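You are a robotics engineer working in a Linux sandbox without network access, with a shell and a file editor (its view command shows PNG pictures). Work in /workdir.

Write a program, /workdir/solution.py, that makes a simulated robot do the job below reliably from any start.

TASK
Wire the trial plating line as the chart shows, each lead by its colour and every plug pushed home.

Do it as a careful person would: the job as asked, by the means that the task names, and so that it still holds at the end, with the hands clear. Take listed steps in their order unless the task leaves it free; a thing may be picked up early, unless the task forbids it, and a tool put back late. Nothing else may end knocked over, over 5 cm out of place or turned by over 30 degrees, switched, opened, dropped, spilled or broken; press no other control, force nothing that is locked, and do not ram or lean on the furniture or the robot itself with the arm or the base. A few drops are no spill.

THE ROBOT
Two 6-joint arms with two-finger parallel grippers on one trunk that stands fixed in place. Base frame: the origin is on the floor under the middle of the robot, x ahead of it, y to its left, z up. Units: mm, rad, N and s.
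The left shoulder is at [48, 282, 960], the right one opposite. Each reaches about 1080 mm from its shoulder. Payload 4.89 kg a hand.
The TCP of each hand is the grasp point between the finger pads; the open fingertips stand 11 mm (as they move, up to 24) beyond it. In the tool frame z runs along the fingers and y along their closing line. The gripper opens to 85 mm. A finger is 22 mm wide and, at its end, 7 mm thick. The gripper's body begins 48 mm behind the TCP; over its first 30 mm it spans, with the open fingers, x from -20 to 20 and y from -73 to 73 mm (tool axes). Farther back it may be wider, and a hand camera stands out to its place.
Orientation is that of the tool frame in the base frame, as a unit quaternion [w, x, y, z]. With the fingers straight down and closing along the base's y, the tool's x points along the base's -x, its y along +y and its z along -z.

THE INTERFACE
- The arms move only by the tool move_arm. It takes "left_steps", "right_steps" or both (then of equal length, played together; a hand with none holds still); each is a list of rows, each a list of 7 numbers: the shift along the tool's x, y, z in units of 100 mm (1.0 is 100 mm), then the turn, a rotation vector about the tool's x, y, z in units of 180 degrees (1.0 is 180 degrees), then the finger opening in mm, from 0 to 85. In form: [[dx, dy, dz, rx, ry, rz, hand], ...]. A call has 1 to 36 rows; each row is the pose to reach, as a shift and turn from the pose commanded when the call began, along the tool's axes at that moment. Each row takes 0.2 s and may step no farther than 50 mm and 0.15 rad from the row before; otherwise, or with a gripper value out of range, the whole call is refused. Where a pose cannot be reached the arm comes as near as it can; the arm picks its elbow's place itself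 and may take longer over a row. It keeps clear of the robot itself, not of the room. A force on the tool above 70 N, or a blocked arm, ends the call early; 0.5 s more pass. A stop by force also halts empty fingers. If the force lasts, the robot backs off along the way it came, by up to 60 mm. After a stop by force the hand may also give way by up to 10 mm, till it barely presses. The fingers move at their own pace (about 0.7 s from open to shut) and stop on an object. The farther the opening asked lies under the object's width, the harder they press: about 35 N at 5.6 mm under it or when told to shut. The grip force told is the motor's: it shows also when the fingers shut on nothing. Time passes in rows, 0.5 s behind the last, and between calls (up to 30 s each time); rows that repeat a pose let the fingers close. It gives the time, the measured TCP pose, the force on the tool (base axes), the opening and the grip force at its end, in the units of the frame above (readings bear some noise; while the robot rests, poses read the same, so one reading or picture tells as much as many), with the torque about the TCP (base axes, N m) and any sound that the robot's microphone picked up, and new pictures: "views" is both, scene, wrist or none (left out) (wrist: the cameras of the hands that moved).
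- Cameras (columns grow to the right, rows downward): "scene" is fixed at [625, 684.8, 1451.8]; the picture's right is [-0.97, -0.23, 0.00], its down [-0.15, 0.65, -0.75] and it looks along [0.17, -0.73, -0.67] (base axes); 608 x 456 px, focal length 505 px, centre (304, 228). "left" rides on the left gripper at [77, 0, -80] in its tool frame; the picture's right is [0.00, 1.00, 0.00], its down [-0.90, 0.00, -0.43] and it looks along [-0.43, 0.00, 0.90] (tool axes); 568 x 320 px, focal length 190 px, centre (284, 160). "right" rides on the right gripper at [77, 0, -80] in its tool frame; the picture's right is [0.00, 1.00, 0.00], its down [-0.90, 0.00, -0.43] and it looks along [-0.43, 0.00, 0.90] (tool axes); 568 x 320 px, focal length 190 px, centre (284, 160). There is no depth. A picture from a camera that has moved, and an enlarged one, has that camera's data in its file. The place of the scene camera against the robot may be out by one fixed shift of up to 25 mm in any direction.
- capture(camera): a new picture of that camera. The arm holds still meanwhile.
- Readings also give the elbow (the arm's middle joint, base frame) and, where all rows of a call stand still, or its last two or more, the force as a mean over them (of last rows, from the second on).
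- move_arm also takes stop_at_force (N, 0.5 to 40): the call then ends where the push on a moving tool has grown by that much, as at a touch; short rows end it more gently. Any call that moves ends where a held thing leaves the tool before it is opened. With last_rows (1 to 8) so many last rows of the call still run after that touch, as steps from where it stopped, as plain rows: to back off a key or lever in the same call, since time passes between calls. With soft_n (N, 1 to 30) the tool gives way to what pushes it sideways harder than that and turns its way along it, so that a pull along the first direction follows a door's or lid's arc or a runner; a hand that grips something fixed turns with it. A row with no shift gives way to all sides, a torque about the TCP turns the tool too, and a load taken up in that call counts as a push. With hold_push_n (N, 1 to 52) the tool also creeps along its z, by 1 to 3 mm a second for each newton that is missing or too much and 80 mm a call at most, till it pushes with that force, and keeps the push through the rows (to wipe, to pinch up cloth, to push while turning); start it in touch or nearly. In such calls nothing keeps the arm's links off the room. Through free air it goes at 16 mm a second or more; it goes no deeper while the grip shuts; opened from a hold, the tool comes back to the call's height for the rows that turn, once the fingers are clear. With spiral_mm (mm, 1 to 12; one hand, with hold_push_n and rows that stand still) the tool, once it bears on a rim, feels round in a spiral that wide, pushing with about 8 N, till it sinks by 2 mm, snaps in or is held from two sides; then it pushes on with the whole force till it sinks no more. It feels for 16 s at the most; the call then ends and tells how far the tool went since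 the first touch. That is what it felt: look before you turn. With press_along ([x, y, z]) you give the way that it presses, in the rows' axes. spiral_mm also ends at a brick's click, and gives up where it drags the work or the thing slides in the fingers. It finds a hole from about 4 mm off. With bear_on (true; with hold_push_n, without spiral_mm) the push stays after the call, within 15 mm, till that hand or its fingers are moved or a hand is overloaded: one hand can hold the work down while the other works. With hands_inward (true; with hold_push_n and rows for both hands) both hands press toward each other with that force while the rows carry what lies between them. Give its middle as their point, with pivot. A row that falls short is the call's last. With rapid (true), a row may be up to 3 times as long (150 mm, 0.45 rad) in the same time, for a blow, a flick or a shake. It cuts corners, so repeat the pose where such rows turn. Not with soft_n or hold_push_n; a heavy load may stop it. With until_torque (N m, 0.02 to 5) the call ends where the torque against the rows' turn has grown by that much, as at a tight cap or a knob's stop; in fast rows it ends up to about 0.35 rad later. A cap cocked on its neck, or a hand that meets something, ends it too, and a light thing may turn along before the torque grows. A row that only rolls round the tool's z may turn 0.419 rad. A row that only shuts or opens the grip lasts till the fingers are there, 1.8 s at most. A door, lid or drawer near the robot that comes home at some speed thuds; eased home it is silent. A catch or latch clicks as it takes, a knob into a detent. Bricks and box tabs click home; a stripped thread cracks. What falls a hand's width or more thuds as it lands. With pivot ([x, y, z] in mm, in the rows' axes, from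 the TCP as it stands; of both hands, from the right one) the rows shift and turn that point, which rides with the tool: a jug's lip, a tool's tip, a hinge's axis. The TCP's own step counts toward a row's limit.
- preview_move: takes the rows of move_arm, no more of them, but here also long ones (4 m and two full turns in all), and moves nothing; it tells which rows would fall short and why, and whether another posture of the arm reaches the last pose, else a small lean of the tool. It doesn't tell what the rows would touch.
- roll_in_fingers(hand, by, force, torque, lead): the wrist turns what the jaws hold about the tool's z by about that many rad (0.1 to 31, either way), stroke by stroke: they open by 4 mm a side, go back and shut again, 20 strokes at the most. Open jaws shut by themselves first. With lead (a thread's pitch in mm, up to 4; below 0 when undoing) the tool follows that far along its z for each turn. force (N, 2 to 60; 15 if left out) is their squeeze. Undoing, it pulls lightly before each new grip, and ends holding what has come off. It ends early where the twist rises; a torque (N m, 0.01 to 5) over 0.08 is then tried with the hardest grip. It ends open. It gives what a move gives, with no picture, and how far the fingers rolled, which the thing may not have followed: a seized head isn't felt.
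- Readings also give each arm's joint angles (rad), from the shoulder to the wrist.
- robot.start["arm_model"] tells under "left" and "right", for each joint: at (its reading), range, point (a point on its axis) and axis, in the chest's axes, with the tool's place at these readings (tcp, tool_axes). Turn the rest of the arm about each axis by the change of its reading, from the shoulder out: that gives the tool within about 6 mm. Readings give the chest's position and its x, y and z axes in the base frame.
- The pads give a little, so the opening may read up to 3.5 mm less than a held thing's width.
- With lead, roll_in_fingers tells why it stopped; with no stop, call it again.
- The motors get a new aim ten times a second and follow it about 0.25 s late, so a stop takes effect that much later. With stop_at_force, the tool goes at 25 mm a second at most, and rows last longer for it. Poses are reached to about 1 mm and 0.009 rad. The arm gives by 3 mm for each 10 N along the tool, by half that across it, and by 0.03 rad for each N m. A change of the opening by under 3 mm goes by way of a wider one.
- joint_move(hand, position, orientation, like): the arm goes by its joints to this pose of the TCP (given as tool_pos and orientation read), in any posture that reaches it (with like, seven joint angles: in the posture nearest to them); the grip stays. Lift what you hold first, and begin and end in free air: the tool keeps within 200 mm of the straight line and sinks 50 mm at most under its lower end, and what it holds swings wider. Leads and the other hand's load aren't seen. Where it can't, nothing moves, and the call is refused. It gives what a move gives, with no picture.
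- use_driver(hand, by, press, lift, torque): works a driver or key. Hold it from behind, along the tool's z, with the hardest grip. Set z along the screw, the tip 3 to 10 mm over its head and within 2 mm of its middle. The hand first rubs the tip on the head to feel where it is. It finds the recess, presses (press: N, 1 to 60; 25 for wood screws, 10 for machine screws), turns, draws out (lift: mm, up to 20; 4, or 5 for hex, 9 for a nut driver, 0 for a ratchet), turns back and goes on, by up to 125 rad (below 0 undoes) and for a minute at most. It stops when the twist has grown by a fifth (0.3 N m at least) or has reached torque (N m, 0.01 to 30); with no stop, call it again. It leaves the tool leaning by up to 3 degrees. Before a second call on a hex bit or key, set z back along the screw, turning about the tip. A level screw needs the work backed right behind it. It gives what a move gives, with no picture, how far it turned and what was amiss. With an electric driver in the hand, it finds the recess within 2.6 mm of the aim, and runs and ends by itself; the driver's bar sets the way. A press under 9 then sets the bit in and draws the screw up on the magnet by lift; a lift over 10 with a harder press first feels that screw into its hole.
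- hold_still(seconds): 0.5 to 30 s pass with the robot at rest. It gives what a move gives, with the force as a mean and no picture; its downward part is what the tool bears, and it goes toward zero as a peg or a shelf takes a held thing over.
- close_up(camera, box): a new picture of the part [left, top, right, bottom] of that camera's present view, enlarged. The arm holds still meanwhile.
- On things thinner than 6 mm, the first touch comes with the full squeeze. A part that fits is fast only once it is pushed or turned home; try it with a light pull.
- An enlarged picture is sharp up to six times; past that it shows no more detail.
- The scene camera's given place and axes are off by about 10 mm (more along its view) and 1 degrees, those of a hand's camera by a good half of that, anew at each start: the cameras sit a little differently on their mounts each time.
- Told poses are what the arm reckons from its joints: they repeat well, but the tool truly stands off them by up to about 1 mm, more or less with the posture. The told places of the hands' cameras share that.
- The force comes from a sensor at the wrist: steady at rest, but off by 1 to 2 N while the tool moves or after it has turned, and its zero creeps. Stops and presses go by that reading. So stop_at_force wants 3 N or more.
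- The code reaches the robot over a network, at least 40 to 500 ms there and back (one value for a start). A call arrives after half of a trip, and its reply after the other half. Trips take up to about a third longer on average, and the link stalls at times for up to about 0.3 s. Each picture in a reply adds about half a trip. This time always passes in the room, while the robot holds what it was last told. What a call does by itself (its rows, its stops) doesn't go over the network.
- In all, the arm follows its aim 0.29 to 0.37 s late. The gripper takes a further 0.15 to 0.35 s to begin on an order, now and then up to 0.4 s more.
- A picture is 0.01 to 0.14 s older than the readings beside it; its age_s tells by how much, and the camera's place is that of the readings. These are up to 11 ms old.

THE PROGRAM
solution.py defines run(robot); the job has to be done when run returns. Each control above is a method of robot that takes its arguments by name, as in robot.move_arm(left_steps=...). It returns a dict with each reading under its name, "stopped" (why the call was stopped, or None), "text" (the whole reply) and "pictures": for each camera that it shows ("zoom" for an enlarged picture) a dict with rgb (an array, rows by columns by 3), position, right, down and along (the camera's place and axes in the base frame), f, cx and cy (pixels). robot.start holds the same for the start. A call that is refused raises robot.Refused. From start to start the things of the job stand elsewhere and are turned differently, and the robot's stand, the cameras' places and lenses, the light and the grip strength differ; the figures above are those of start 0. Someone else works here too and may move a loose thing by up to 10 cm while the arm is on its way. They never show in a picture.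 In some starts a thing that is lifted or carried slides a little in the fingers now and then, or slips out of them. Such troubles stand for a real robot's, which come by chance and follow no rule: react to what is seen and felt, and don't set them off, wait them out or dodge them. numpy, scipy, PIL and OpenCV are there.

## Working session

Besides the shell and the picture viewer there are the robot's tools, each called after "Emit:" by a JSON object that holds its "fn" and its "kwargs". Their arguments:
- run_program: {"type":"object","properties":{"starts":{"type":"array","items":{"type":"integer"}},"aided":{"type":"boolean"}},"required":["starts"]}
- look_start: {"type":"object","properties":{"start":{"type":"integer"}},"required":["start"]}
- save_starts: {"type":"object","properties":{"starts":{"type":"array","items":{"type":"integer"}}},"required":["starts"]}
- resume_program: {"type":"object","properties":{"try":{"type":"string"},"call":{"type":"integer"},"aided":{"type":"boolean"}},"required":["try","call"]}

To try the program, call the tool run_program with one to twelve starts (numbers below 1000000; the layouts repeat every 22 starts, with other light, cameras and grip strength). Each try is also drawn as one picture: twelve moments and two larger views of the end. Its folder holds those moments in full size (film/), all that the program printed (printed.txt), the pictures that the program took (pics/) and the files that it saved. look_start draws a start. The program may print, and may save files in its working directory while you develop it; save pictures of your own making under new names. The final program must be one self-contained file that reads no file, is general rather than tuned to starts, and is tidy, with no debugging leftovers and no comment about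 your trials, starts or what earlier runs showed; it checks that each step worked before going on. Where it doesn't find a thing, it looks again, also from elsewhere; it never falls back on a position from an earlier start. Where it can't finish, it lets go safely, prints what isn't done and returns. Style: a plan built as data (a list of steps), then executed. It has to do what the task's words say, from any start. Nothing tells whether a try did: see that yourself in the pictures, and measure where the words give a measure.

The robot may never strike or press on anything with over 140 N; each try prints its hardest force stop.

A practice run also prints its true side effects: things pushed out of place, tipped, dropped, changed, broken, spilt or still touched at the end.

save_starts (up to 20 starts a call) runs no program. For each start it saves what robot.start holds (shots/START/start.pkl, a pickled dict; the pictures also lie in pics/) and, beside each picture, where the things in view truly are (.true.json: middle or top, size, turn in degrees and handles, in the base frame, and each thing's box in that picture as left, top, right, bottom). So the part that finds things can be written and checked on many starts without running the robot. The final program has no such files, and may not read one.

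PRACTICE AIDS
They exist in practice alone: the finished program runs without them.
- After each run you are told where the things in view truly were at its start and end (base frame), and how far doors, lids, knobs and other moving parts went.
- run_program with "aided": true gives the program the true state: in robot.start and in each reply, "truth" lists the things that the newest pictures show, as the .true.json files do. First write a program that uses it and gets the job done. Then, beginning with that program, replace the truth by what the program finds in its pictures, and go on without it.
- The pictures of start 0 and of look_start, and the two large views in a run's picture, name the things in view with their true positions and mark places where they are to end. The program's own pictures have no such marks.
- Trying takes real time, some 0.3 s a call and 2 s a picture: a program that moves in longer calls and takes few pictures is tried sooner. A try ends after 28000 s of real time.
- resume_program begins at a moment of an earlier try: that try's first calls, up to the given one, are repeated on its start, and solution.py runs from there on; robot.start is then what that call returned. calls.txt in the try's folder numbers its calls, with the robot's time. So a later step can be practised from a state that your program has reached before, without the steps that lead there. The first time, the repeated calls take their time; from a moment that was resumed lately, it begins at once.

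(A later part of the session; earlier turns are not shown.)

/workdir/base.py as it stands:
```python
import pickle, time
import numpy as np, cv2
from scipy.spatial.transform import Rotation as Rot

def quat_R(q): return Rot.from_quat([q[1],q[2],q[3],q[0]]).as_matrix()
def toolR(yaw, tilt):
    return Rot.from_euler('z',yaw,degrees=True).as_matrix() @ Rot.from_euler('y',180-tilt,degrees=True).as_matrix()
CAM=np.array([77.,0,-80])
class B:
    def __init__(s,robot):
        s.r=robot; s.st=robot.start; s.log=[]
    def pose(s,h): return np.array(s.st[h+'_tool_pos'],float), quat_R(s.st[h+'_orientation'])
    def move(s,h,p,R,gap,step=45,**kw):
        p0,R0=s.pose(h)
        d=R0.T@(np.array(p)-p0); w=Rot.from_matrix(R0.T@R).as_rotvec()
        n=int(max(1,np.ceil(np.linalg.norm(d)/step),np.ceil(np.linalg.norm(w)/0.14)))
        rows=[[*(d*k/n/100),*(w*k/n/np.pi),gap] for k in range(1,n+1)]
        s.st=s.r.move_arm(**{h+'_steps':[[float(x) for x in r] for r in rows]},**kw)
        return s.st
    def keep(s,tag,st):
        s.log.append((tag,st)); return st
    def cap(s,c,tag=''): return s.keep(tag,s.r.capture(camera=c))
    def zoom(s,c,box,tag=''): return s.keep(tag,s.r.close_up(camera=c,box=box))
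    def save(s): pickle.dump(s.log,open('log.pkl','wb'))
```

Emit:
{"fn": "run_program", "kwargs": {"starts": [0], "aided": true}}

```text
start 0: the program ran to its end; ended at 27 s after 20 calls; force stops 0; side effects: none; picture: runs/003_start0/film.png
truly, at the start (base frame, mm): red lead middle [669.0, -86.0, 743.0]; red plug middle [803.0, -49.0, 746.0], turned -100.0 degrees; red plug middle [782.0, -167.0, 746.0], turned -100.0 degrees; yellow lead middle [680.0, 81.0, 744.0]; yellow plug middle [821.0, 110.0, 746.0], turned -97.0 degrees; yellow plug middle [784.0, -4.0, 746.0], turned -107.0 degrees; blue lead middle [592.0, -386.0, 738.0]; blue plug middle [704.0, -305.0, 746.0], turned -80.0 degrees; blue plug middle [726.0, -421.0, 746.0], turned -80.0 degrees; green lead middle [743.0, 277.0, 743.0]; green plug middle [858.0, 355.0, 746.0], turned -81.0 degrees; green plug middle [876.0, 236.0, 746.0], turned -81.0 degrees; black lead middle [692.0, 133.0, 743.0]; black plug middle [824.0, 178.0, 746.0], turned -97.0 degrees; black plug middle [810.0, 59.0, 746.0], turned -97.0 degrees
truly, at the end (base frame, mm): red lead middle [669.0, -86.0, 743.0]; red plug middle [803.0, -49.0, 746.0], turned -100.0 degrees; red plug middle [782.0, -167.0, 746.0], turned -100.0 degrees; yellow lead middle [680.0, 81.0, 744.0]; yellow plug middle [821.0, 110.0, 746.0], turned -97.0 degrees; yellow plug middle [784.0, -4.0, 746.0], turned -107.0 degrees; blue lead middle [592.0, -386.0, 738.0]; blue plug middle [704.0, -305.0, 746.0], turned -80.0 degrees; blue plug middle [726.0, -421.0, 746.0], turned -80.0 degrees; green lead middle [743.0, 277.0, 743.0]; green plug middle [858.0, 355.0, 746.0], turned -81.0 degrees; green plug middle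 [876.0, 236.0, 746.0], turned -81.0 degrees; black lead middle [692.0, 133.0, 743.0]; black plug middle [824.0, 178.0, 746.0], turned -97.0 degrees; black plug middle [810.0, 59.0, 746.0], turned -97.0 degrees
1.9e-03]), 'down': array([ 0.6997, -0.0019,  0.7144]), 'along': array([ 7.144e-01,  7.000e-04, -6.997e-01]), 'f': 404.8, 'cx': 284.0, 'cy': 106.7, 'age_s': 0.04, 'rgb': (320, 568, 3)} 2.5540895462036133
clock: 19.5
left_tool_pos: [501.5, 247.7, 1126.7]
left_orientation: [0.0, -0.001, 1.0, -0.001]
left_ft_force: [-0.1, -0.1, 0.0]
left_wrist_torque: [0.02, -0.02, -0.01]
left_finger_gap: 85.3
left_grasp_force: 0.0
left_joint angles: [0.086, -0.087, 0.0, 1.695, 1.607, 1.569, 0.086]
left_elbow: [23.0, 415.9, 1383.0]
right_tool_pos: [800.0, -179.9, 880.7]
right_orientation: [0.174, 0.0, 0.985, -0.001]
right_ft_force: [0.7, -0.8, -0.4]
right_wrist_torque: [0.13, 0.1, 0.05]
right_finger_gap: 85.3
right_grasp_force: 0.0
right_joint angles: [0.157, 0.677, 0.0, 1.482, 2.505, 1.625, 0.148]
right_elbow: [322.1, -371.0, 1291.0]
right joints allow a turn about the tool's z of: [2.793, -3.142]
chest position: [0.1, -0.1, 959.9]
chest axes: [[1.0, 0.0001, 0.0], [-0.0001, 1.0, -0.0001], [0.0, 0.0001, 1.0]] 0.8990054130554199
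2.13 times; it has an f, cx and cy of its own {'position': array([ 698.7, -180.1,  928.7]), 'right': array([0.0012, 1.    , 0.0017]), 'down': array([ 0.6998, -0.002 ,  0.7144]), 'along': array([ 7.144e-01,  4.000e-04, -6.998e-01]), 'f': 404.8, 'cx': 284.0, 'cy': 106.7, 'age_s': 0.029, 'rgb': (320, 568, 3)} 2.1125118732452393
clock: 22.6
left_tool_pos: [501.5, 247.1, 1126.8]
left_orientation: [0.0, -0.001, 1.0, -0.001]
left_ft_force: [-0.4, -0.6, -0.9]
left_wrist_torque: [0.07, -0.05, 0.0]
left_finger_gap: 85.3
left_grasp_force: 0.1
left_joint angles: [0.086, -0.087, 0.0, 1.695, 1.607, 1.569, 0.087]
left_elbow: [23.0, 415.9, 1383.0]
right_tool_pos: [799.8, -30.0, 881.5]
right_orientation: [0.174, 0.001, 0.985, -0.001]
right_ft_force: [1.0, -1.3, -0.8]
right_wrist_torque: [0.22, 0.08, 0.07]
right_finger_gap: 85.3
right_grasp_force: 0.1
right_joint angles: [0.36, 0.81, 0.0, 1.227, 2.365, 1.695, 0.342]
right_elbow: [346.1, -305.0, 1252.9]
right joints allow a turn about the tool's z of: [2.618, -3.316]
chest position: [0.1, -0.3, 959.9]
chest axes: [[1.0, 0.0001, -0.0001], [-0.0001, 1.0, 0.0001], [0.0001, -0.0001, 1.0]] 0.8273978233337402
2.13 times; it has an f, cx and cy of its own {'position': array([698.4, -30.4, 929.7]), 'right': array([0.0012, 1.    , 0.0017]), 'down': array([ 0.6999, -0.002 ,  0.7143]), 'along': array([ 7.143e-01,  4.000e-04, -6.999e-01]), 'f': 404.8, 'cx': 284.0, 'cy': 106.7, 'age_s': 0.053, 'rgb': (320, 568, 3)} 2.0578386783599854
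```

```bash
cd /workdir; ls -R runs/003_start0; head -30 runs/003_start0/printed.txt; cat runs/003_start0/calls.txt; cat > mont.py <<'EOF'
import sys, cv2, numpy as np
def mont(ims, out, cols=3, scale=1, labels=None):
    H=max(i.shape[0] for i in ims); W=max(i.shape[1] for i in ims)
    rows=(len(ims)+cols-1)//cols
    m=np.zeros((rows*H,cols*W,3),np.uint8)
    for k,i in enumerate(ims):
        r,c=divmod(k,cols); m[r*H:r*H+i.shape[0],c*W:c*W+i.shape[1]]=i
        if labels: 
            cv2.putText(m,str(labels[k]),(c*W+4,r*H+16),0,0.5,(0,0,0),3); cv2.putText(m,str(labels[k]),(c*W+4,r*H+16),0,0.5,(255,255,255),1)
    if scale!=1: m=cv2.resize(m,None,fx=scale,fy=scale,interpolation=cv2.INTER_AREA if scale<1 else cv2.INTER_CUBIC)
    cv2.imwrite(out,m)
if __name__=='__main__':
    mont([cv2.imread(f) for f in sys.argv[3:]],sys.argv[1],int(sys.argv[2]),labels=[f.split('/')[-1] for f in sys.argv[3:]])
EOF
python3 mont.py v/a.png 3 $(ls runs/003_start0/pics/*.png | grep -v 000_)
```

```text
runs/003_start0:
calls.txt
film
film.png
log.pkl
pics
printed.txt
solution.py

runs/003_start0/film:
00_0s.png
01_0s.png
02_6s.png
03_6s.png
04_13s.png
05_13s.png
06_19s.png
07_19s.png
08_27s.png
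09_27s.png
10_27s.png
11_27s.png

runs/003_start0/pics:
000_left.json
000_left.png
000_right.json
000_right.png
000_scene.json
000_scene.png
002_left.json
002_left.png
003_zoom.json
003_zoom.png
006_left.json
006_left.png
007_zoom.json
007_zoom.png
009_left.json
009_left.png
010_zoom.json
010_zoom.png
014_right.json
014_right.png
015_zoom.json
015_zoom.png
018_right.json
018_right.png
019_zoom.json
019_zoom.png
021_right.json
021_right.png
022_zoom.json
022_zoom.png
/workdir/runs/003_start0 ['.link', 'solution.py', 'printed.txt', 'pics']
clock: 2.6
left_tool_pos: [800.0, 299.8, 882.0]
left_orientation: [0.171, 0.001, 0.985, 0.0]
left_ft_force: [0.2, 0.4, 0.0]
left_wrist_torque: [-0.06, 0.02, -0.03]
left_finger_gap: 85.3
left_grasp_force: 0.0
left_joint angles: [-0.021, 0.614, 0.0, 1.587, 2.545, 1.564, -0.021]
left_elbow: [305.1, 418.0, 1307.1]
right_tool_pos: [510.9, -230.3, 1147.6]
right_orientation: [0.0, 0.0, 1.0, 0.0]
right_ft_force: [0.1, -0.5, 0.3]
right_wrist_torque: [0.06, 0.03, 0.01]
right_finger_gap: 85.3
right_grasp_force: 0.1
right_joint angles: [0.122, -0.051, 0.0, 1.607, 1.557, 1.571, 0.122]
right_elbow: [37.9, -416.2, 1384.0]
left joints allow a turn about the tool's z of: [2.967, -2.967]
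chest position: [-0.1, -0.3, 959.9]
chest axes: [[1.0, 0.0, 0.0002], [0.0, 1.0, 0.0001], [-0.0002, -0.0001, 1.0]] 1.3866608142852783
2.13 times; it has an f, cx and cy of its own {'position': array([700.1, 300.1, 930.8]), 'right': array([0.0014, 1.    , 0.0016]), 'down': array([ 0.7024, -0.0022,  0.7118]), 'along': array([ 7.118e-01,  2.000e-04, -7.024e-01]), 'f': 404.8, 'cx': 284.0, 'cy': 106.7, 'age_s': 0.041, 'rgb': (320, 568, 3)} 2.831605911254883
clock: 5.8
left_tool_pos: [800.1, 150.3, 880.6]
left_orientation: [0.175, 0.001, 0.984, 0.002]
left_ft_force: [0.5, 0.4, 0.4]
left_wrist_torque: [-0.05, 0.09, -0.03]
left_finger_gap: 85.3
left_grasp_force: 0.1
left_joint angles: [0.201, 0.698, 0.0, 1.443, 2.487, 1.642, 0.187]
1 2.6 s move_arm
2 3.1 s capture
3 3.8 s close_up
4 5.8 s move_arm
5 6.2 s capture
6 6.8 s close_up
7 9.0 s move_arm
8 9.4 s capture
9 10.0 s close_up
10 13.4 s move_arm
11 16.2 s move_arm
12 16.6 s capture
13 17.3 s close_up
14 19.5 s move_arm
15 19.9 s capture
16 20.6 s close_up
17 22.6 s move_arm
18 23.1 s capture
19 23.7 s close_up
20 27.0 s move_arm
```

View /workdir/v/a.png

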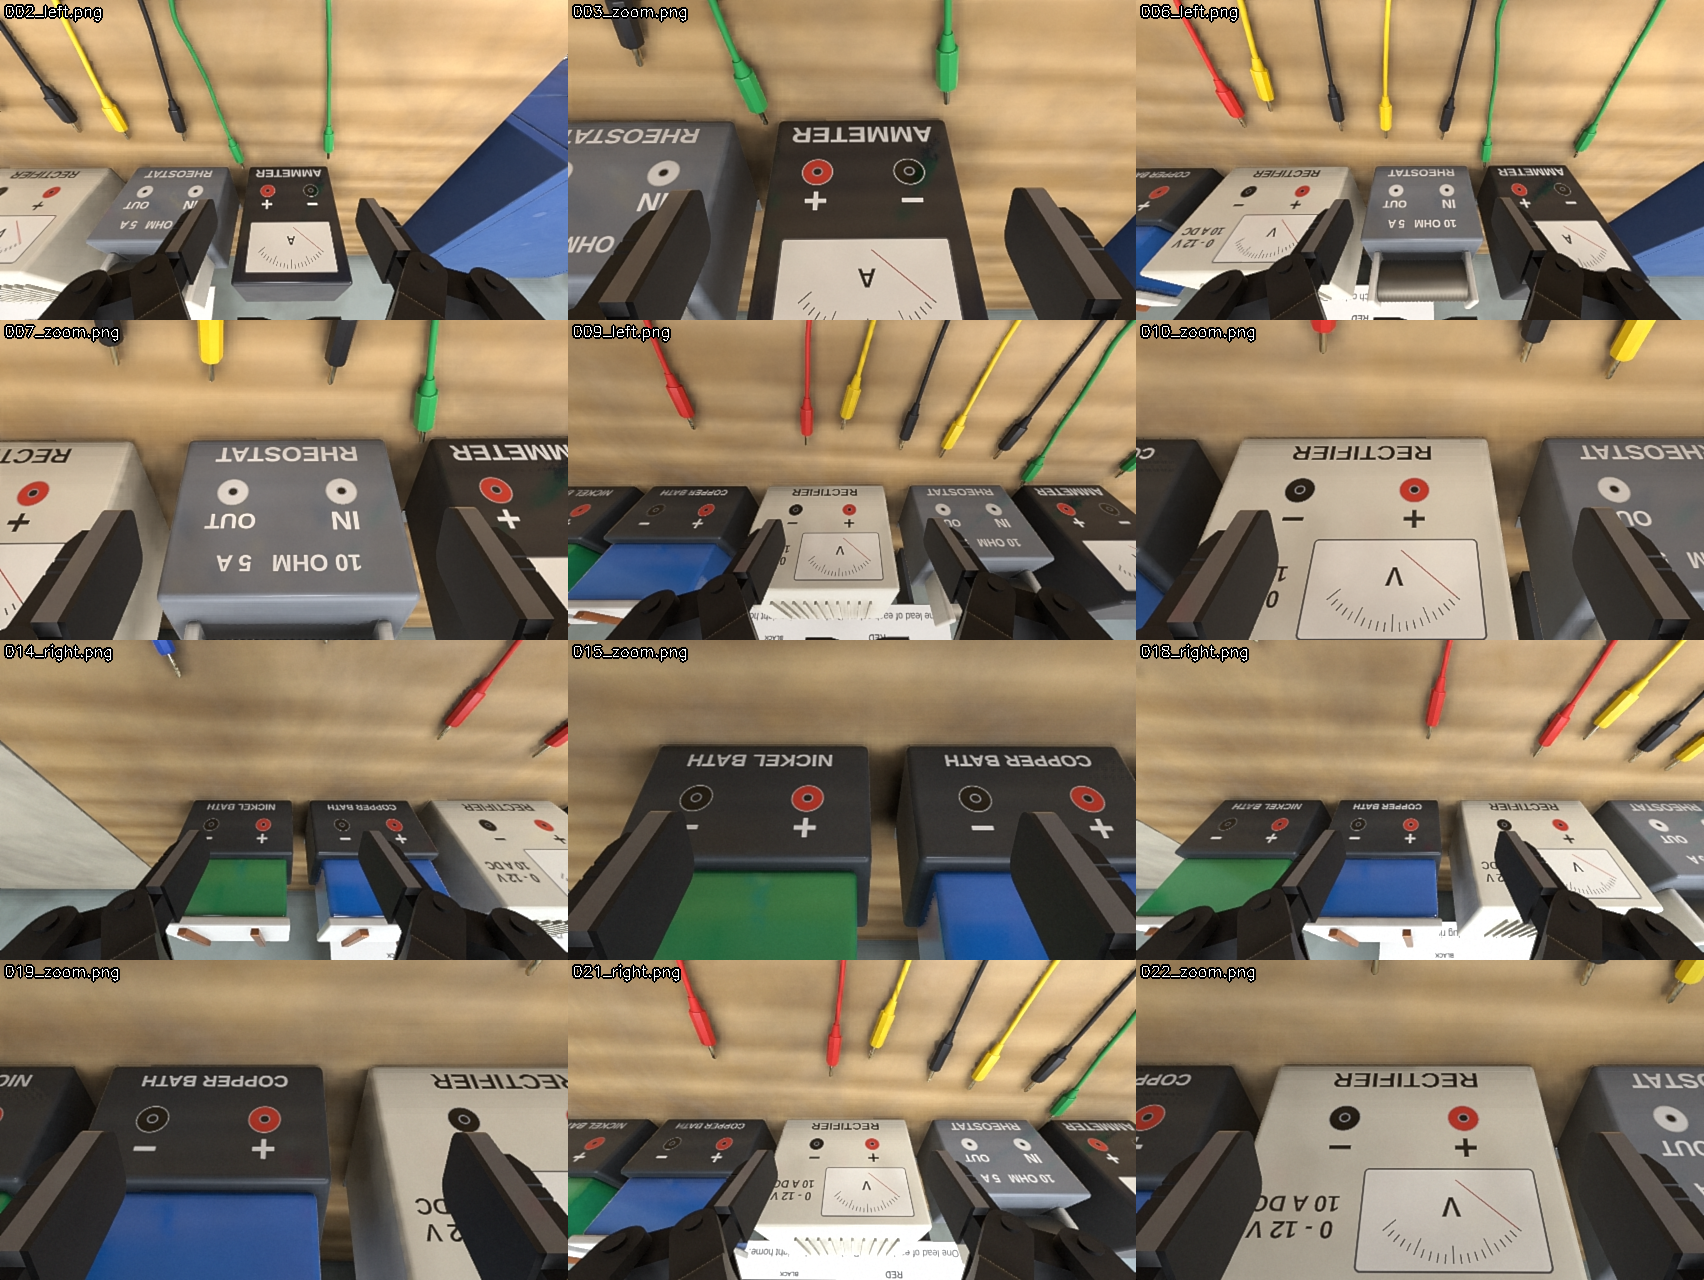

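View /workdir/runs/003_start0/film.png

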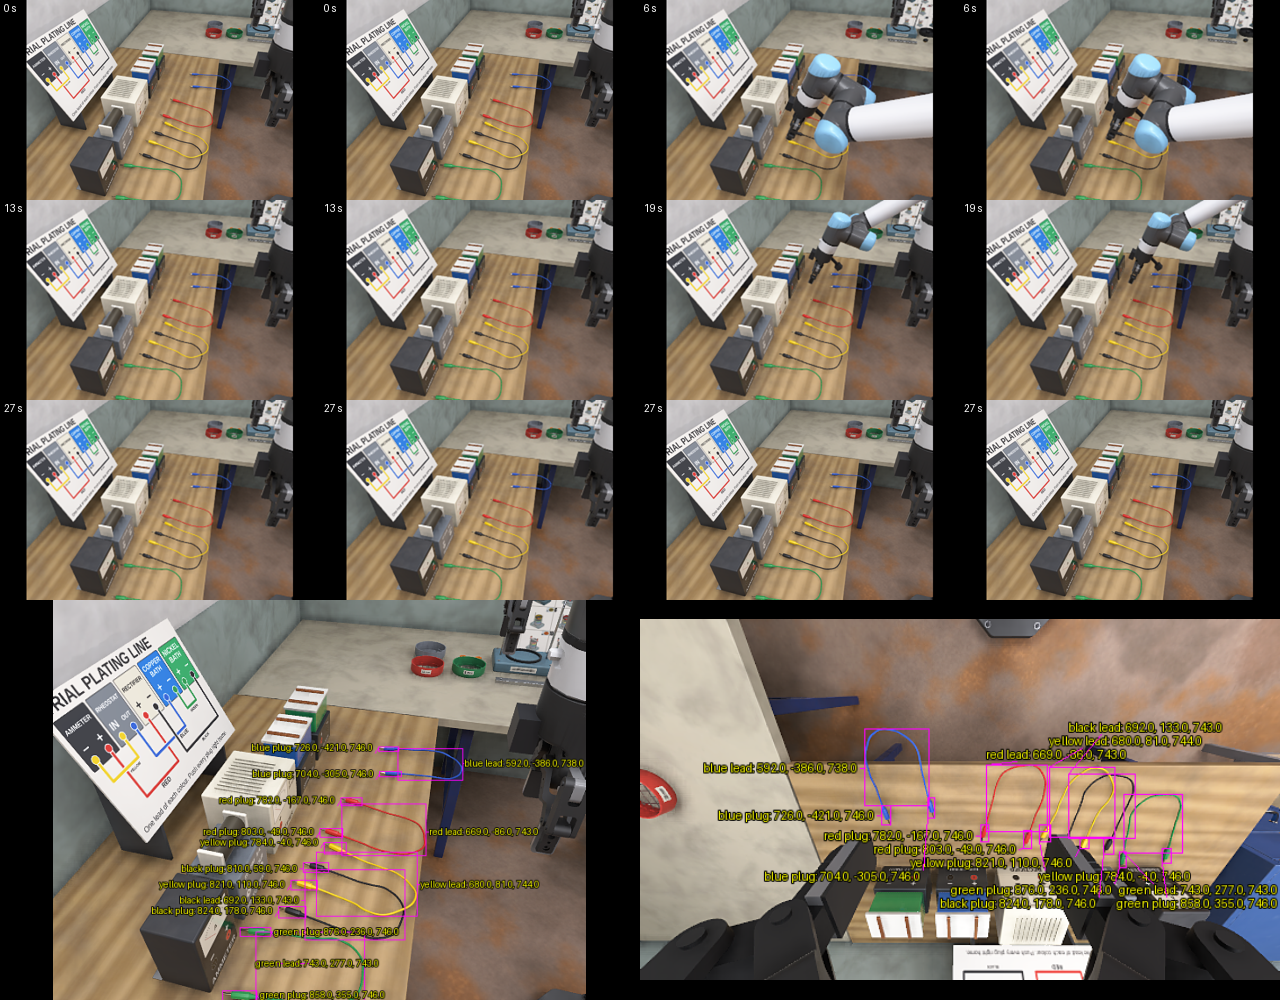

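```bash
cd /workdir; cat > t1.py <<'EOF'
import pickle, numpy as np, cv2
L=pickle.load(open('runs/003_start0/log.pkl','rb'))
P=[list(s['pictures'].values())[0] for t,s in L]
print(L[0][1].keys()); print(L[0][1]['truth']); print(L[1][1].keys())
def ray(p,u,v):
    d=p['along']+p['right']*(u-p['cx'])/p['f']+p['down']*(v-p['cy'])/p['f']; return p['position'],d/np.linalg.norm(d)
def tri(obs):
    A=np.zeros((3,3));b=np.zeros(3)
    for k,U,V in obs:
        o,d=ray(P[k],U%568,V%320); M=np.eye(3)-np.outer(d,d); A+=M;b+=M@o
    return np.linalg.solve(A,b).round(1)
print('A-',tri([(1,909,172),(2,1563,189)]))
print('A+',tri([(1,817.5,172),(3,496,490),(4,1067,510)]))
print('IN',tri([(1,663,173),(3,341,491),(4,993,510)]))
print('OUT',tri([(0,145,191),(3,233,492),(5,1614,490)]))
print('R+',tri([(0,50,191),(3,33,494),(5,1414,490)]))
print('R-',tri([(2,1248,191),(5,1300,490)]))
print('R+',tri([(6,542,826),(8,1560,825),(11,1463,1118)]))
print('R-',tri([(6,488,825),(9,464,1120),(11,1344,1118)]))
print('C+',tri([(7,1087,799),(9,264,1120),(10,724,1143)]))
print('C-',tri([(7,975,799),(9,153,1119),(10,673,1143)]))
print('N+',tri([(7,807.5,798),(8,1280,824),(10,596,1143)]))
print('N-',tri([(7,696,798),(8,1228,824)]))
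# ortho front view
def ortho(p,o,a,b,w,h,res):
    U,V=np.meshgrid(np.arange(w),np.arange(h))
    X=np.array(o)+(U[...,None]*np.array(a)+V[...,None]*np.array(b))*res-p['position']
    z=X@p['along']; u=p['cx']+p['f']*(X@p['right'])/z-.5; v=p['cy']+p['f']*(X@p['down'])/z-.5
    return cv2.remap(p['rgb'],u.astype('f4'),v.astype('f4'),cv2.INTER_CUBIC)
ims=[ortho(P[k],[916,400,940],[0,-1,0],[0,0,-1],1700,440,.5) for k in (2,10,8)]
cv2.imwrite('v/a.png',np.vstack(ims)[...,::-1])
EOF
python3 t1.py
```

```text
dict_keys(['stopped', 'text', 'taken', 'truth', 'pictures'])
[{'name': 'red lead', 'centre': [669.0, -86.0, 743.0], 'corners': [[615.0, -37.0, 742.0], [609.0, -124.0, 742.0], [756.0, -163.0, 746.0], [778.0, -45.0, 746.0]], 'top_z': 746.0}, {'name': 'red plug', 'centre': [803.0, -49.0, 746.0], 'size': [13.0, 13.0, 56.0], 'yaw': -100.0, 'tilt': 90, 'foot_top_z': [740.0, 753.0]}, {'name': 'red plug', 'centre': [782.0, -167.0, 746.0], 'size': [13.0, 13.0, 56.0], 'yaw': -100.0, 'tilt': 90, 'foot_top_z': [740.0, 753.0]}, {'name': 'yellow lead', 'centre': [680.0, 81.0, 744.0], 'corners': [[641.0, 135.0, 745.0], [603.0, 66.0, 743.0], [759.0, 4.0, 746.0], [796.0, 113.0, 746.0]], 'top_z': 746.0}, {'name': 'yellow plug', 'centre': [821.0, 110.0, 746.0], 'size': [13.0, 13.0, 56.0], 'yaw': -97.0, 'tilt': 90, 'foot_top_z': [740.0, 753.0]}, {'name': 'yellow plug', 'centre': [784.0, -4.0, 746.0], 'size': [13.0, 13.0, 56.0], 'yaw': -107.0, 'tilt': 90, 'foot_top_z': [739.0, 754.0]}, {'name': 'blue lead', 'centre': [592.0, -386.0, 738.0], 'corners': [[679.0, -310.0, 746.0], [535.0, -350.0, 731.0], [534.0, -433.0, 730.0], [700.0, -426.0, 746.0]], 'top_z': 746.0}, {'name': 'blue plug', 'centre': [704.0, -305.0, 746.0], 'size': [13.0, 13.0, 56.0], 'yaw': -80.0, 'tilt': 90, 'foot_top_z': [739.0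, 753.0]}, {'name': 'blue plug', 'centre': [726.0, -421.0, 746.0], 'size': [13.0, 13.0, 56.0], 'yaw': -80.0, 'tilt': 90, 'foot_top_z': [739.0, 754.0]}, {'name': 'green lead', 'centre': [743.0, 277.0, 743.0], 'corners': [[832.0, 351.0, 746.0], [677.0, 310.0, 742.0], [694.0, 223.0, 742.0], [850.0, 232.0, 746.0]], 'top_z': 746.0}, {'name': 'green plug', 'centre': [858.0, 355.0, 746.0], 'size': [13.0, 13.0, 56.0], 'yaw': -81.0, 'tilt': 90, 'foot_top_z': [740.0, 753.0]}, {'name': 'green plug', 'centre': [876.0, 236.0, 746.0], 'size': [13.0, 13.0, 56.0], 'yaw': -81.0, 'tilt': 90, 'foot_top_z': [740.0, 753.0]}, {'name': 'black lead', 'centre': [692.0, 133.0, 743.0], 'corners': [[638.0, 183.0, 742.0], [631.0, 95.0, 742.0], [784.0, 62.0, 746.0], [799.0, 181.0, 746.0]], 'top_z': 746.0}, {'name': 'black plug', 'centre': [824.0, 178.0, 746.0], 'size': [13.0, 13.0, 56.0], 'yaw': -97.0, 'tilt': 90, 'foot_top_z': [740.0, 753.0]}, {'name': 'black plug', 'centre': [810.0, 59.0, 746.0], 'size': [13.0, 13.0, 56.0], 'yaw': -97.0, 'tilt': 90, 'foot_top_z': [740.0, 753.0]}]
dict_keys(['stopped', 'text', '2.13 times; it has an f, cx and cy of its own', 'truth', 'pictures'])
A- [902.2 334.6 786. ]
A+ [902.7 278.9 785.9]
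IN [904.2 184.6 785.3]
OUT [903.9 118.9 785.4]
R+ [903.4  -3.1 786.2]
R- [902.9 -72.7 786.5]
R+ [890.9  -4.9 785.2]
R- [889.3 -74.9 785.6]
C+ [ 890.2 -191.7  784.2]
C- [ 891.2 -257.4  783. ]
N+ [ 891.9 -357.2  781.8]
N- [ 892.  -423.7  782.1]
```

View /workdir/v/a.png

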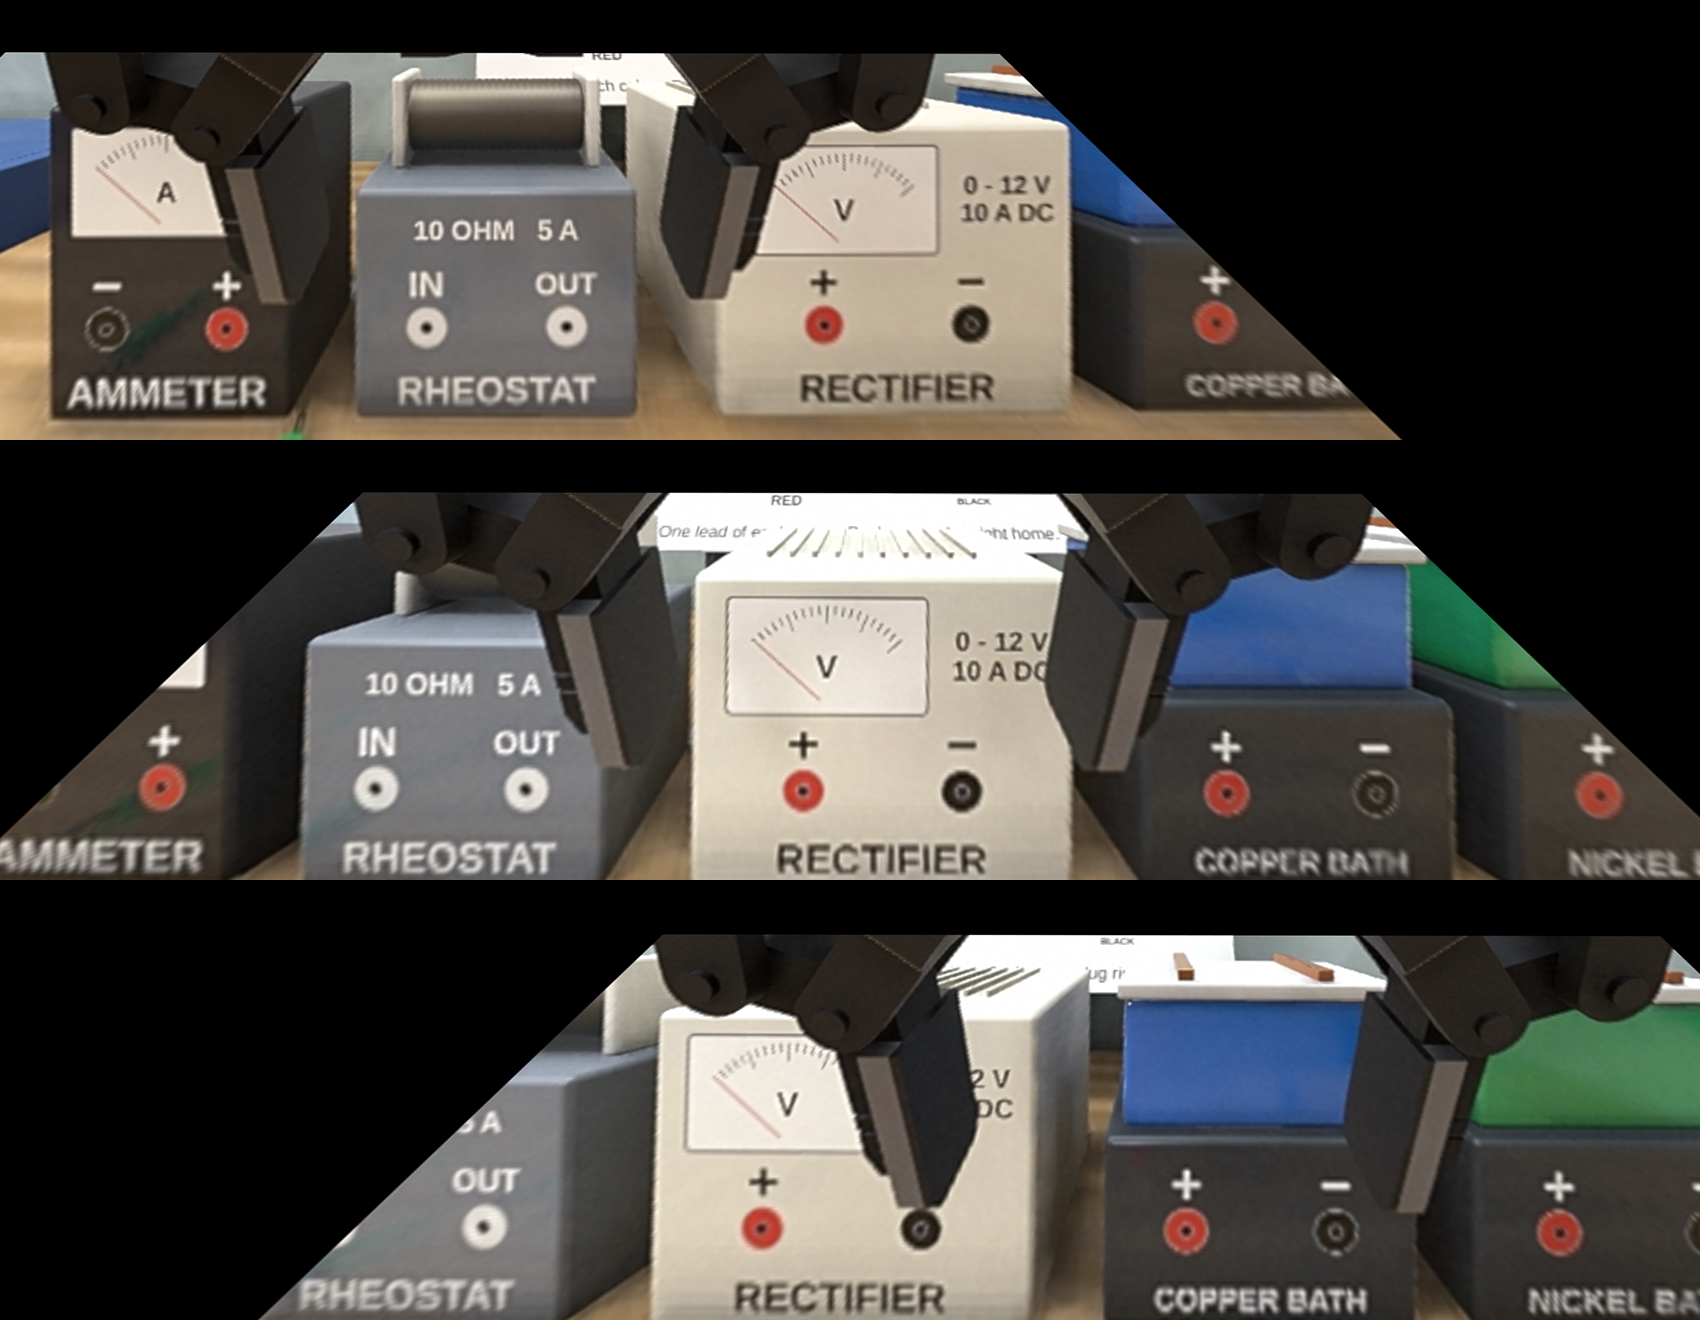

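```bash
cd /workdir; python3 -c "
import pickle, numpy as np
from base import *
np.set_printoptions(suppress=True,precision=3,linewidth=200)
for i in range(0,24,2):
    s=pickle.load(open(f'shots/{i}/start.pkl','rb'))
    o=[]
    for h in ('left','right'):
        p=s['pictures'][h]; R=quat_R(s[h+'_orientation'])
        o+=[s[h+'_tool_pos'],p['f'],(R.T@(p['position']-s[h+'_tool_pos'])).round(1),R.T@p['along']]
    print(i,*o,s['chest position'],s['pictures']['scene']['f'])
"; pip list 2>/dev/null | head -40; which gcc g++ cc
cat base.py > solution.py; cat >> solution.py <<'EOF'
def look(b,h,target,dist,yaw,tilt,roll=0,gap=85,spin=0):
    R=Rot.from_euler('z',yaw,degrees=True).as_matrix()@Rot.from_euler('x',roll,degrees=True).as_matrix()@toolR(0,tilt)
    a=R@np.array([-.43,0,.903])
    R=Rot.from_rotvec(a*np.radians(spin)).as_matrix()@R
    return b.keep(f'view {h}',b.move(h,np.array(target)-a*dist-R@CAM,R,gap,views='wrist'))
def run(robot):
    b=B(robot)
    for h,sg in (('left',1),('right',-1)):
        home=b.pose(h)
        for y,d,yaw,tilt,spin in ((200,330,0,0,0),(200,300,25,20,0),(200,300,-25,20,0),(100,280,0,35,25),(280,280,0,35,-25),(200,250,0,45,0),(150,400,0,20,0)):
            st=look(b,h,[890,sg*y-40,785],d,yaw,tilt,spin=spin)
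            print(st['stopped'])
            b.zoom(h,[142,60,426,220],'z '+h)
        for gap in (85,40,13,0):
            b.keep(f'gap{gap} '+h,b.move(h,[800,480*sg-40,800],toolR(0,0),gap))
            b.keep(f'gap{gap} '+h,b.move(h,[800,480*sg-40,800],toolR(0,0),gap,views='wrist'))
            b.zoom(h,[174,176,394,300] if gap>20 else [204,160,364,250],'fz '+h)
        b.move(h,*home,85)
    b.save()
EOF
```

```text
0 [502.6, 248.1, 1126.9] 189.7 [ 77.3   0.5 -80.1] [-0.431  0.001  0.902] [511.2, -230.1, 1147.3] 189.7 [ 78.7  -0.5 -79.6] [-0.43   0.001  0.903] [0.1, -0.2, 959.9] 505.2
2 [575.5, 287.3, 1076.0] 189.7 [ 76.4  -0.1 -80.1] [-0.431  0.001  0.902] [514.7, -222.2, 1142.9] 189.7 [ 75.8   1.1 -79.6] [-0.431 -0.     0.902] [0.0, 0.0, 960.0] 479.0
4 [573.5, 198.6, 1143.4] 189.7 [ 76.1  -0.  -80.1] [-0.429  0.001  0.903] [619.2, -239.9, 1110.3] 189.7 [ 76.    0.8 -79.5] [-0.429  0.004  0.903] [-0.0, 0.0, 959.9] 535.7
6 [591.1, 293.0, 1141.8] 189.7 [ 76.9  -0.5 -79.9] [-0.43  -0.002  0.903] [570.7, -205.2, 1090.5] 189.7 [ 77.   -1.8 -79.2] [-0.43  -0.001  0.903] [-0.2, -0.1, 960.2] 515.1
8 [484.5, 281.5, 1168.0] 189.7 [ 77.1  -0.5 -79.6] [-0.43   0.001  0.903] [646.3, -269.2, 1089.1] 189.7 [ 76.3  -1.6 -79.6] [-0.429  0.001  0.903] [-0.0, 0.0, 960.0] 461.1
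10 [535.7, 165.2, 1081.5] 189.7 [ 76.6   0.3 -80. ] [-0.428  0.002  0.904] [501.4, -250.4, 1105.5] 189.7 [ 77.1   1.4 -79.3] [-0.429  0.001  0.903] [0.1, 0.0, 960.0] 515.2
12 [532.4, 175.5, 1181.0] 189.7 [ 77.5   0.1 -80. ] [-0.431  0.001  0.902] [626.8, -327.2, 1112.6] 189.7 [ 78.6  -1.  -79.1] [-0.431  0.001  0.902] [-0.1, -0.1, 960.1] 530.3
14 [609.2, 318.7, 1095.2] 189.7 [ 76.6  -0.4 -80. ] [-0.43   0.001  0.903] [630.3, -288.7, 1076.7] 189.7 [ 75.1   0.6 -79.2] [-0.431  0.     0.902] [0.1, -0.0, 960.0] 490.3
16 [525.5, 195.4, 1178.2] 189.7 [ 77.5  -0.4 -80. ] [-0.43   0.     0.903] [632.2, -353.6, 1086.9] 189.7 [ 77.8  -1.8 -79.3] [-0.431  0.001  0.903] [-0.1, -0.0, 960.0] 533.0
18 [625.4, 220.6, 1111.9] 189.7 [ 77.4  -0.1 -79.9] [-0.43   0.001  0.903] [549.2, -224.5, 1142.5] 189.7 [ 77.7  -1.4 -79.2] [-0.431  0.     0.902] [-0.0, -0.2, 959.9] 496.3
20 [527.4, 188.6, 1163.7] 189.7 [ 76.5  -0.1 -79.9] [-0.429 -0.001  0.903] [565.4, -226.1, 1096.4] 189.7 [ 75.6   0.9 -79.6] [-0.429 -0.     0.903] [0.1, 0.0, 960.0] 509.8
22 [533.7, 171.7, 1098.2] 189.7 [ 77.4   0.1 -79.9] [-0.429 -0.002  0.903] [520.5, -207.4, 1125.2] 189.7 [ 78.   -0.7 -79.5] [-0.429 -0.002  0.903] [0.1, 0.0, 960.1] 486.0which: no gcc in (/usr/local/sbin:/usr/local/bin:/usr/sbin:/usr/bin:/sbin:/bin)
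which: no g++ in (/usr/local/sbin:/usr/local/bin:/usr/sbin:/usr/bin:/sbin:/bin)
which: no cc in (/usr/local/sbin:/usr/local/bin:/usr/sbin:/usr/bin:/sbin:/bin)
```

Emit:
{"fn": "run_program", "kwargs": {"starts": [0,5,13], "aided": true}}

```text
start 0: the program ran to its end; ended at 86 s after 54 calls; force stops 0; side effects: none; picture: runs/004_start0/film.png
truly, at the start (base frame, mm): red lead middle [669.0, -86.0, 743.0]; red plug middle [803.0, -49.0, 746.0], turned -100.0 degrees; red plug middle [782.0, -167.0, 746.0], turned -100.0 degrees; yellow lead middle [680.0, 81.0, 744.0]; yellow plug middle [821.0, 110.0, 746.0], turned -97.0 degrees; yellow plug middle [784.0, -4.0, 746.0], turned -107.0 degrees; blue lead middle [592.0, -386.0, 738.0]; blue plug middle [704.0, -305.0, 746.0], turned -80.0 degrees; blue plug middle [726.0, -421.0, 746.0], turned -80.0 degrees; green lead middle [743.0, 277.0, 743.0]; green plug middle [858.0, 355.0, 746.0], turned -81.0 degrees; green plug middle [876.0, 236.0, 746.0], turned -81.0 degrees; black lead middle [692.0, 133.0, 743.0]; black plug middle [824.0, 178.0, 746.0], turned -97.0 degrees; black plug middle [810.0, 59.0, 746.0], turned -97.0 degrees
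truly, at the end (base frame, mm): red lead middle [669.0, -86.0, 743.0]; red plug middle [803.0, -49.0, 746.0], turned -100.0 degrees; red plug middle [782.0, -167.0, 746.0], turned -100.0 degrees; yellow lead middle [680.0, 81.0, 744.0]; yellow plug middle [821.0, 110.0, 746.0], turned -97.0 degrees; yellow plug middle [784.0, -4.0, 746.0], turned -107.0 degrees; blue lead middle [592.0, -386.0, 738.0]; blue plug middle [704.0, -305.0, 746.0], turned -80.0 degrees; blue plug middle [726.0, -421.0, 746.0], turned -80.0 degrees; green lead middle [743.0, 277.0, 743.0]; green plug middle [858.0, 355.0, 746.0], turned -81.0 degrees; green plug middle [876.0, 236.0, 746.0], turned -81.0 degrees; black lead middle [692.0, 133.0, 743.0]; black plug middle [824.0, 178.0, 746.0], turned -97.0 degrees; black plug middle [810.0, 59.0, 746.0], turned -97.0 degrees
truly, parts that move: top parts cabinet drawer slides from 0 (shut) to 365 (open) mm: 0 at the start, 0 to 0 on the way, 0 at the end
None
None
None
None
None
None
None
None
None
None
None
None
None
None

start 5: the program ran to its end; ended at 67 s after 54 calls; force stops 0; side effects: none; picture: runs/004_start5/film.png
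truly, at the start (base frame, mm): red lead middle [649.0, -252.0, 743.0]; red plug middle [753.0, -160.0, 746.0], turned -74.0 degrees; red plug middle [786.0, -275.0, 746.0], turned -74.0 degrees; yellow lead middle [632.0, -56.0, 742.0]; yellow plug middle [749.0, 18.0, 746.0], turned -83.0 degrees; yellow plug middle [763.0, -101.0, 746.0], turned -83.0 degrees; blue lead middle [715.0, -503.0, 743.0]; blue plug middle [848.0, -460.0, 746.0], turned -98.0 degrees; blue plug middle [831.0, -579.0, 746.0], turned -98.0 degrees; green lead middle [710.0, 174.0, 743.0]; green plug middle [787.0, 290.0, 746.0], turned -59.0 degrees; green plug middle [848.0, 186.0, 746.0], turned -59.0 degrees; black lead middle [748.0, -57.0, 744.0]; black plug middle [877.0, 2.0, 746.0], turned -95.0 degrees; black plug middle [867.0, -118.0, 746.0], turned -95.0 degrees
truly, at the end (base frame, mm): red lead middle [649.0, -252.0, 743.0]; red plug middle [753.0, -160.0, 746.0], turned -74.0 degrees; red plug middle [786.0, -275.0, 746.0], turned -74.0 degrees; yellow lead middle [632.0, -56.0, 742.0]; yellow plug middle [749.0, 18.0, 746.0], turned -83.0 degrees; yellow plug middle [763.0, -101.0, 746.0], turned -83.0 degrees; blue lead middle [715.0, -503.0, 743.0]; blue plug middle [848.0, -460.0, 746.0], turned -98.0 degrees; blue plug middle [831.0, -579.0, 746.0], turned -98.0 degrees; green lead middle [710.0, 174.0, 743.0]; green plug middle [787.0, 290.0, 746.0], turned -59.0 degrees; green plug middle [848.0, 186.0, 746.0], turned -59.0 degrees; black lead middle [748.0, -57.0, 744.0]; black plug middle [877.0, 2.0, 746.0], turned -95.0 degrees; black plug middle [867.0, -118.0, 746.0], turned -95.0 degrees
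truly, parts that move: top parts cabinet drawer slides from 0 (shut) to 365 (open) mm: 0 at the start, 0 to 0 on the way, 0 at the end
None
None
None
None
None
None
None
None
None
None
None
None
None
None

start 13: the program ran to its end; ended at 69 s after 54 calls; force stops 0; side effects: none; picture: runs/004_start13/film.png
truly, at the start (base frame, mm): red lead middle [684.0, -218.0, 743.0]; red plug middle [798.0, -139.0, 746.0], turned -81.0 degrees; red plug middle [817.0, -257.0, 746.0], turned -81.0 degrees; yellow lead middle [655.0, -13.0, 743.0]; yellow plug middle [745.0, 94.0, 746.0], turned -66.0 degrees; yellow plug middle [794.0, -16.0, 746.0], turned -66.0 degrees; blue lead middle [700.0, -456.0, 743.0]; blue plug middle [803.0, -363.0, 746.0], turned -74.0 degrees; blue plug middle [837.0, -478.0, 746.0], turned -74.0 degrees; green lead middle [774.0, 414.0, 743.0]; green plug middle [912.0, 406.0, 746.0], turned -119.0 degrees; green plug middle [854.0, 301.0, 746.0], turned -119.0 degrees; black lead middle [740.0, 195.0, 743.0]; black plug middle [879.0, 205.0, 746.0], turned -112.0 degrees; black plug middle [836.0, 94.0, 746.0], turned -111.0 degrees
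truly, at the end (base frame, mm): red lead middle [684.0, -218.0, 743.0]; red plug middle [798.0, -139.0, 746.0], turned -81.0 degrees; red plug middle [817.0, -257.0, 746.0], turned -81.0 degrees; yellow lead middle [655.0, -13.0, 743.0]; yellow plug middle [745.0, 94.0, 746.0], turned -66.0 degrees; yellow plug middle [794.0, -16.0, 746.0], turned -66.0 degrees; blue lead middle [700.0, -456.0, 743.0]; blue plug middle [803.0, -363.0, 746.0], turned -74.0 degrees; blue plug middle [837.0, -478.0, 746.0], turned -74.0 degrees; green lead middle [774.0, 414.0, 743.0]; green plug middle [912.0, 406.0, 746.0], turned -119.0 degrees; green plug middle [854.0, 301.0, 746.0], turned -119.0 degrees; black lead middle [740.0, 195.0, 743.0]; black plug middle [879.0, 205.0, 746.0], turned -112.0 degrees; black plug middle [836.0, 94.0, 746.0], turned -111.0 degrees
truly, parts that move: top parts cabinet drawer slides from 0 (shut) to 365 (open) mm: 0 at the start, 0 to 0 on the way, 0 at the end
None
None
None
None
None
None
None
None
None
None
None
None
None
None
```

```bash
cd /workdir; ls runs; ls -l --time-style=full-iso runs/*/log.pkl runs/*/solution.py; python3 mont.py v/a.png 4 $(ls runs/*4_start0/pics/*.png | grep -v 000_ | sed -n '1,22p')
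```

```text
003_start0
004_start0
004_start13
004_start5
-rw-r--r-- 1 agent agent  6578520 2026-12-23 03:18:21.794158413 +0000 runs/003_start0/log.pkl
-rw-r--r-- 1 agent agent     1769 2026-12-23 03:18:03.260493476 +0000 runs/003_start0/solution.py
-rw-r--r-- 1 agent agent 24199263 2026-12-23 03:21:05.166151076 +0000 runs/004_start0/log.pkl
-rw-r--r-- 1 agent agent     2257 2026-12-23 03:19:55.962134558 +0000 runs/004_start0/solution.py
-rw-r--r-- 1 agent agent 24199223 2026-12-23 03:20:54.394151560 +0000 runs/004_start13/log.pkl
-rw-r--r-- 1 agent agent     2257 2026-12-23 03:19:54.140643687 +0000 runs/004_start13/solution.py
-rw-r--r-- 1 agent agent 24199258 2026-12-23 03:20:51.366151696 +0000 runs/004_start5/log.pkl
-rw-r--r-- 1 agent agent     2257 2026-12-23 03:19:54.544534047 +0000 runs/004_start5/solution.py
```

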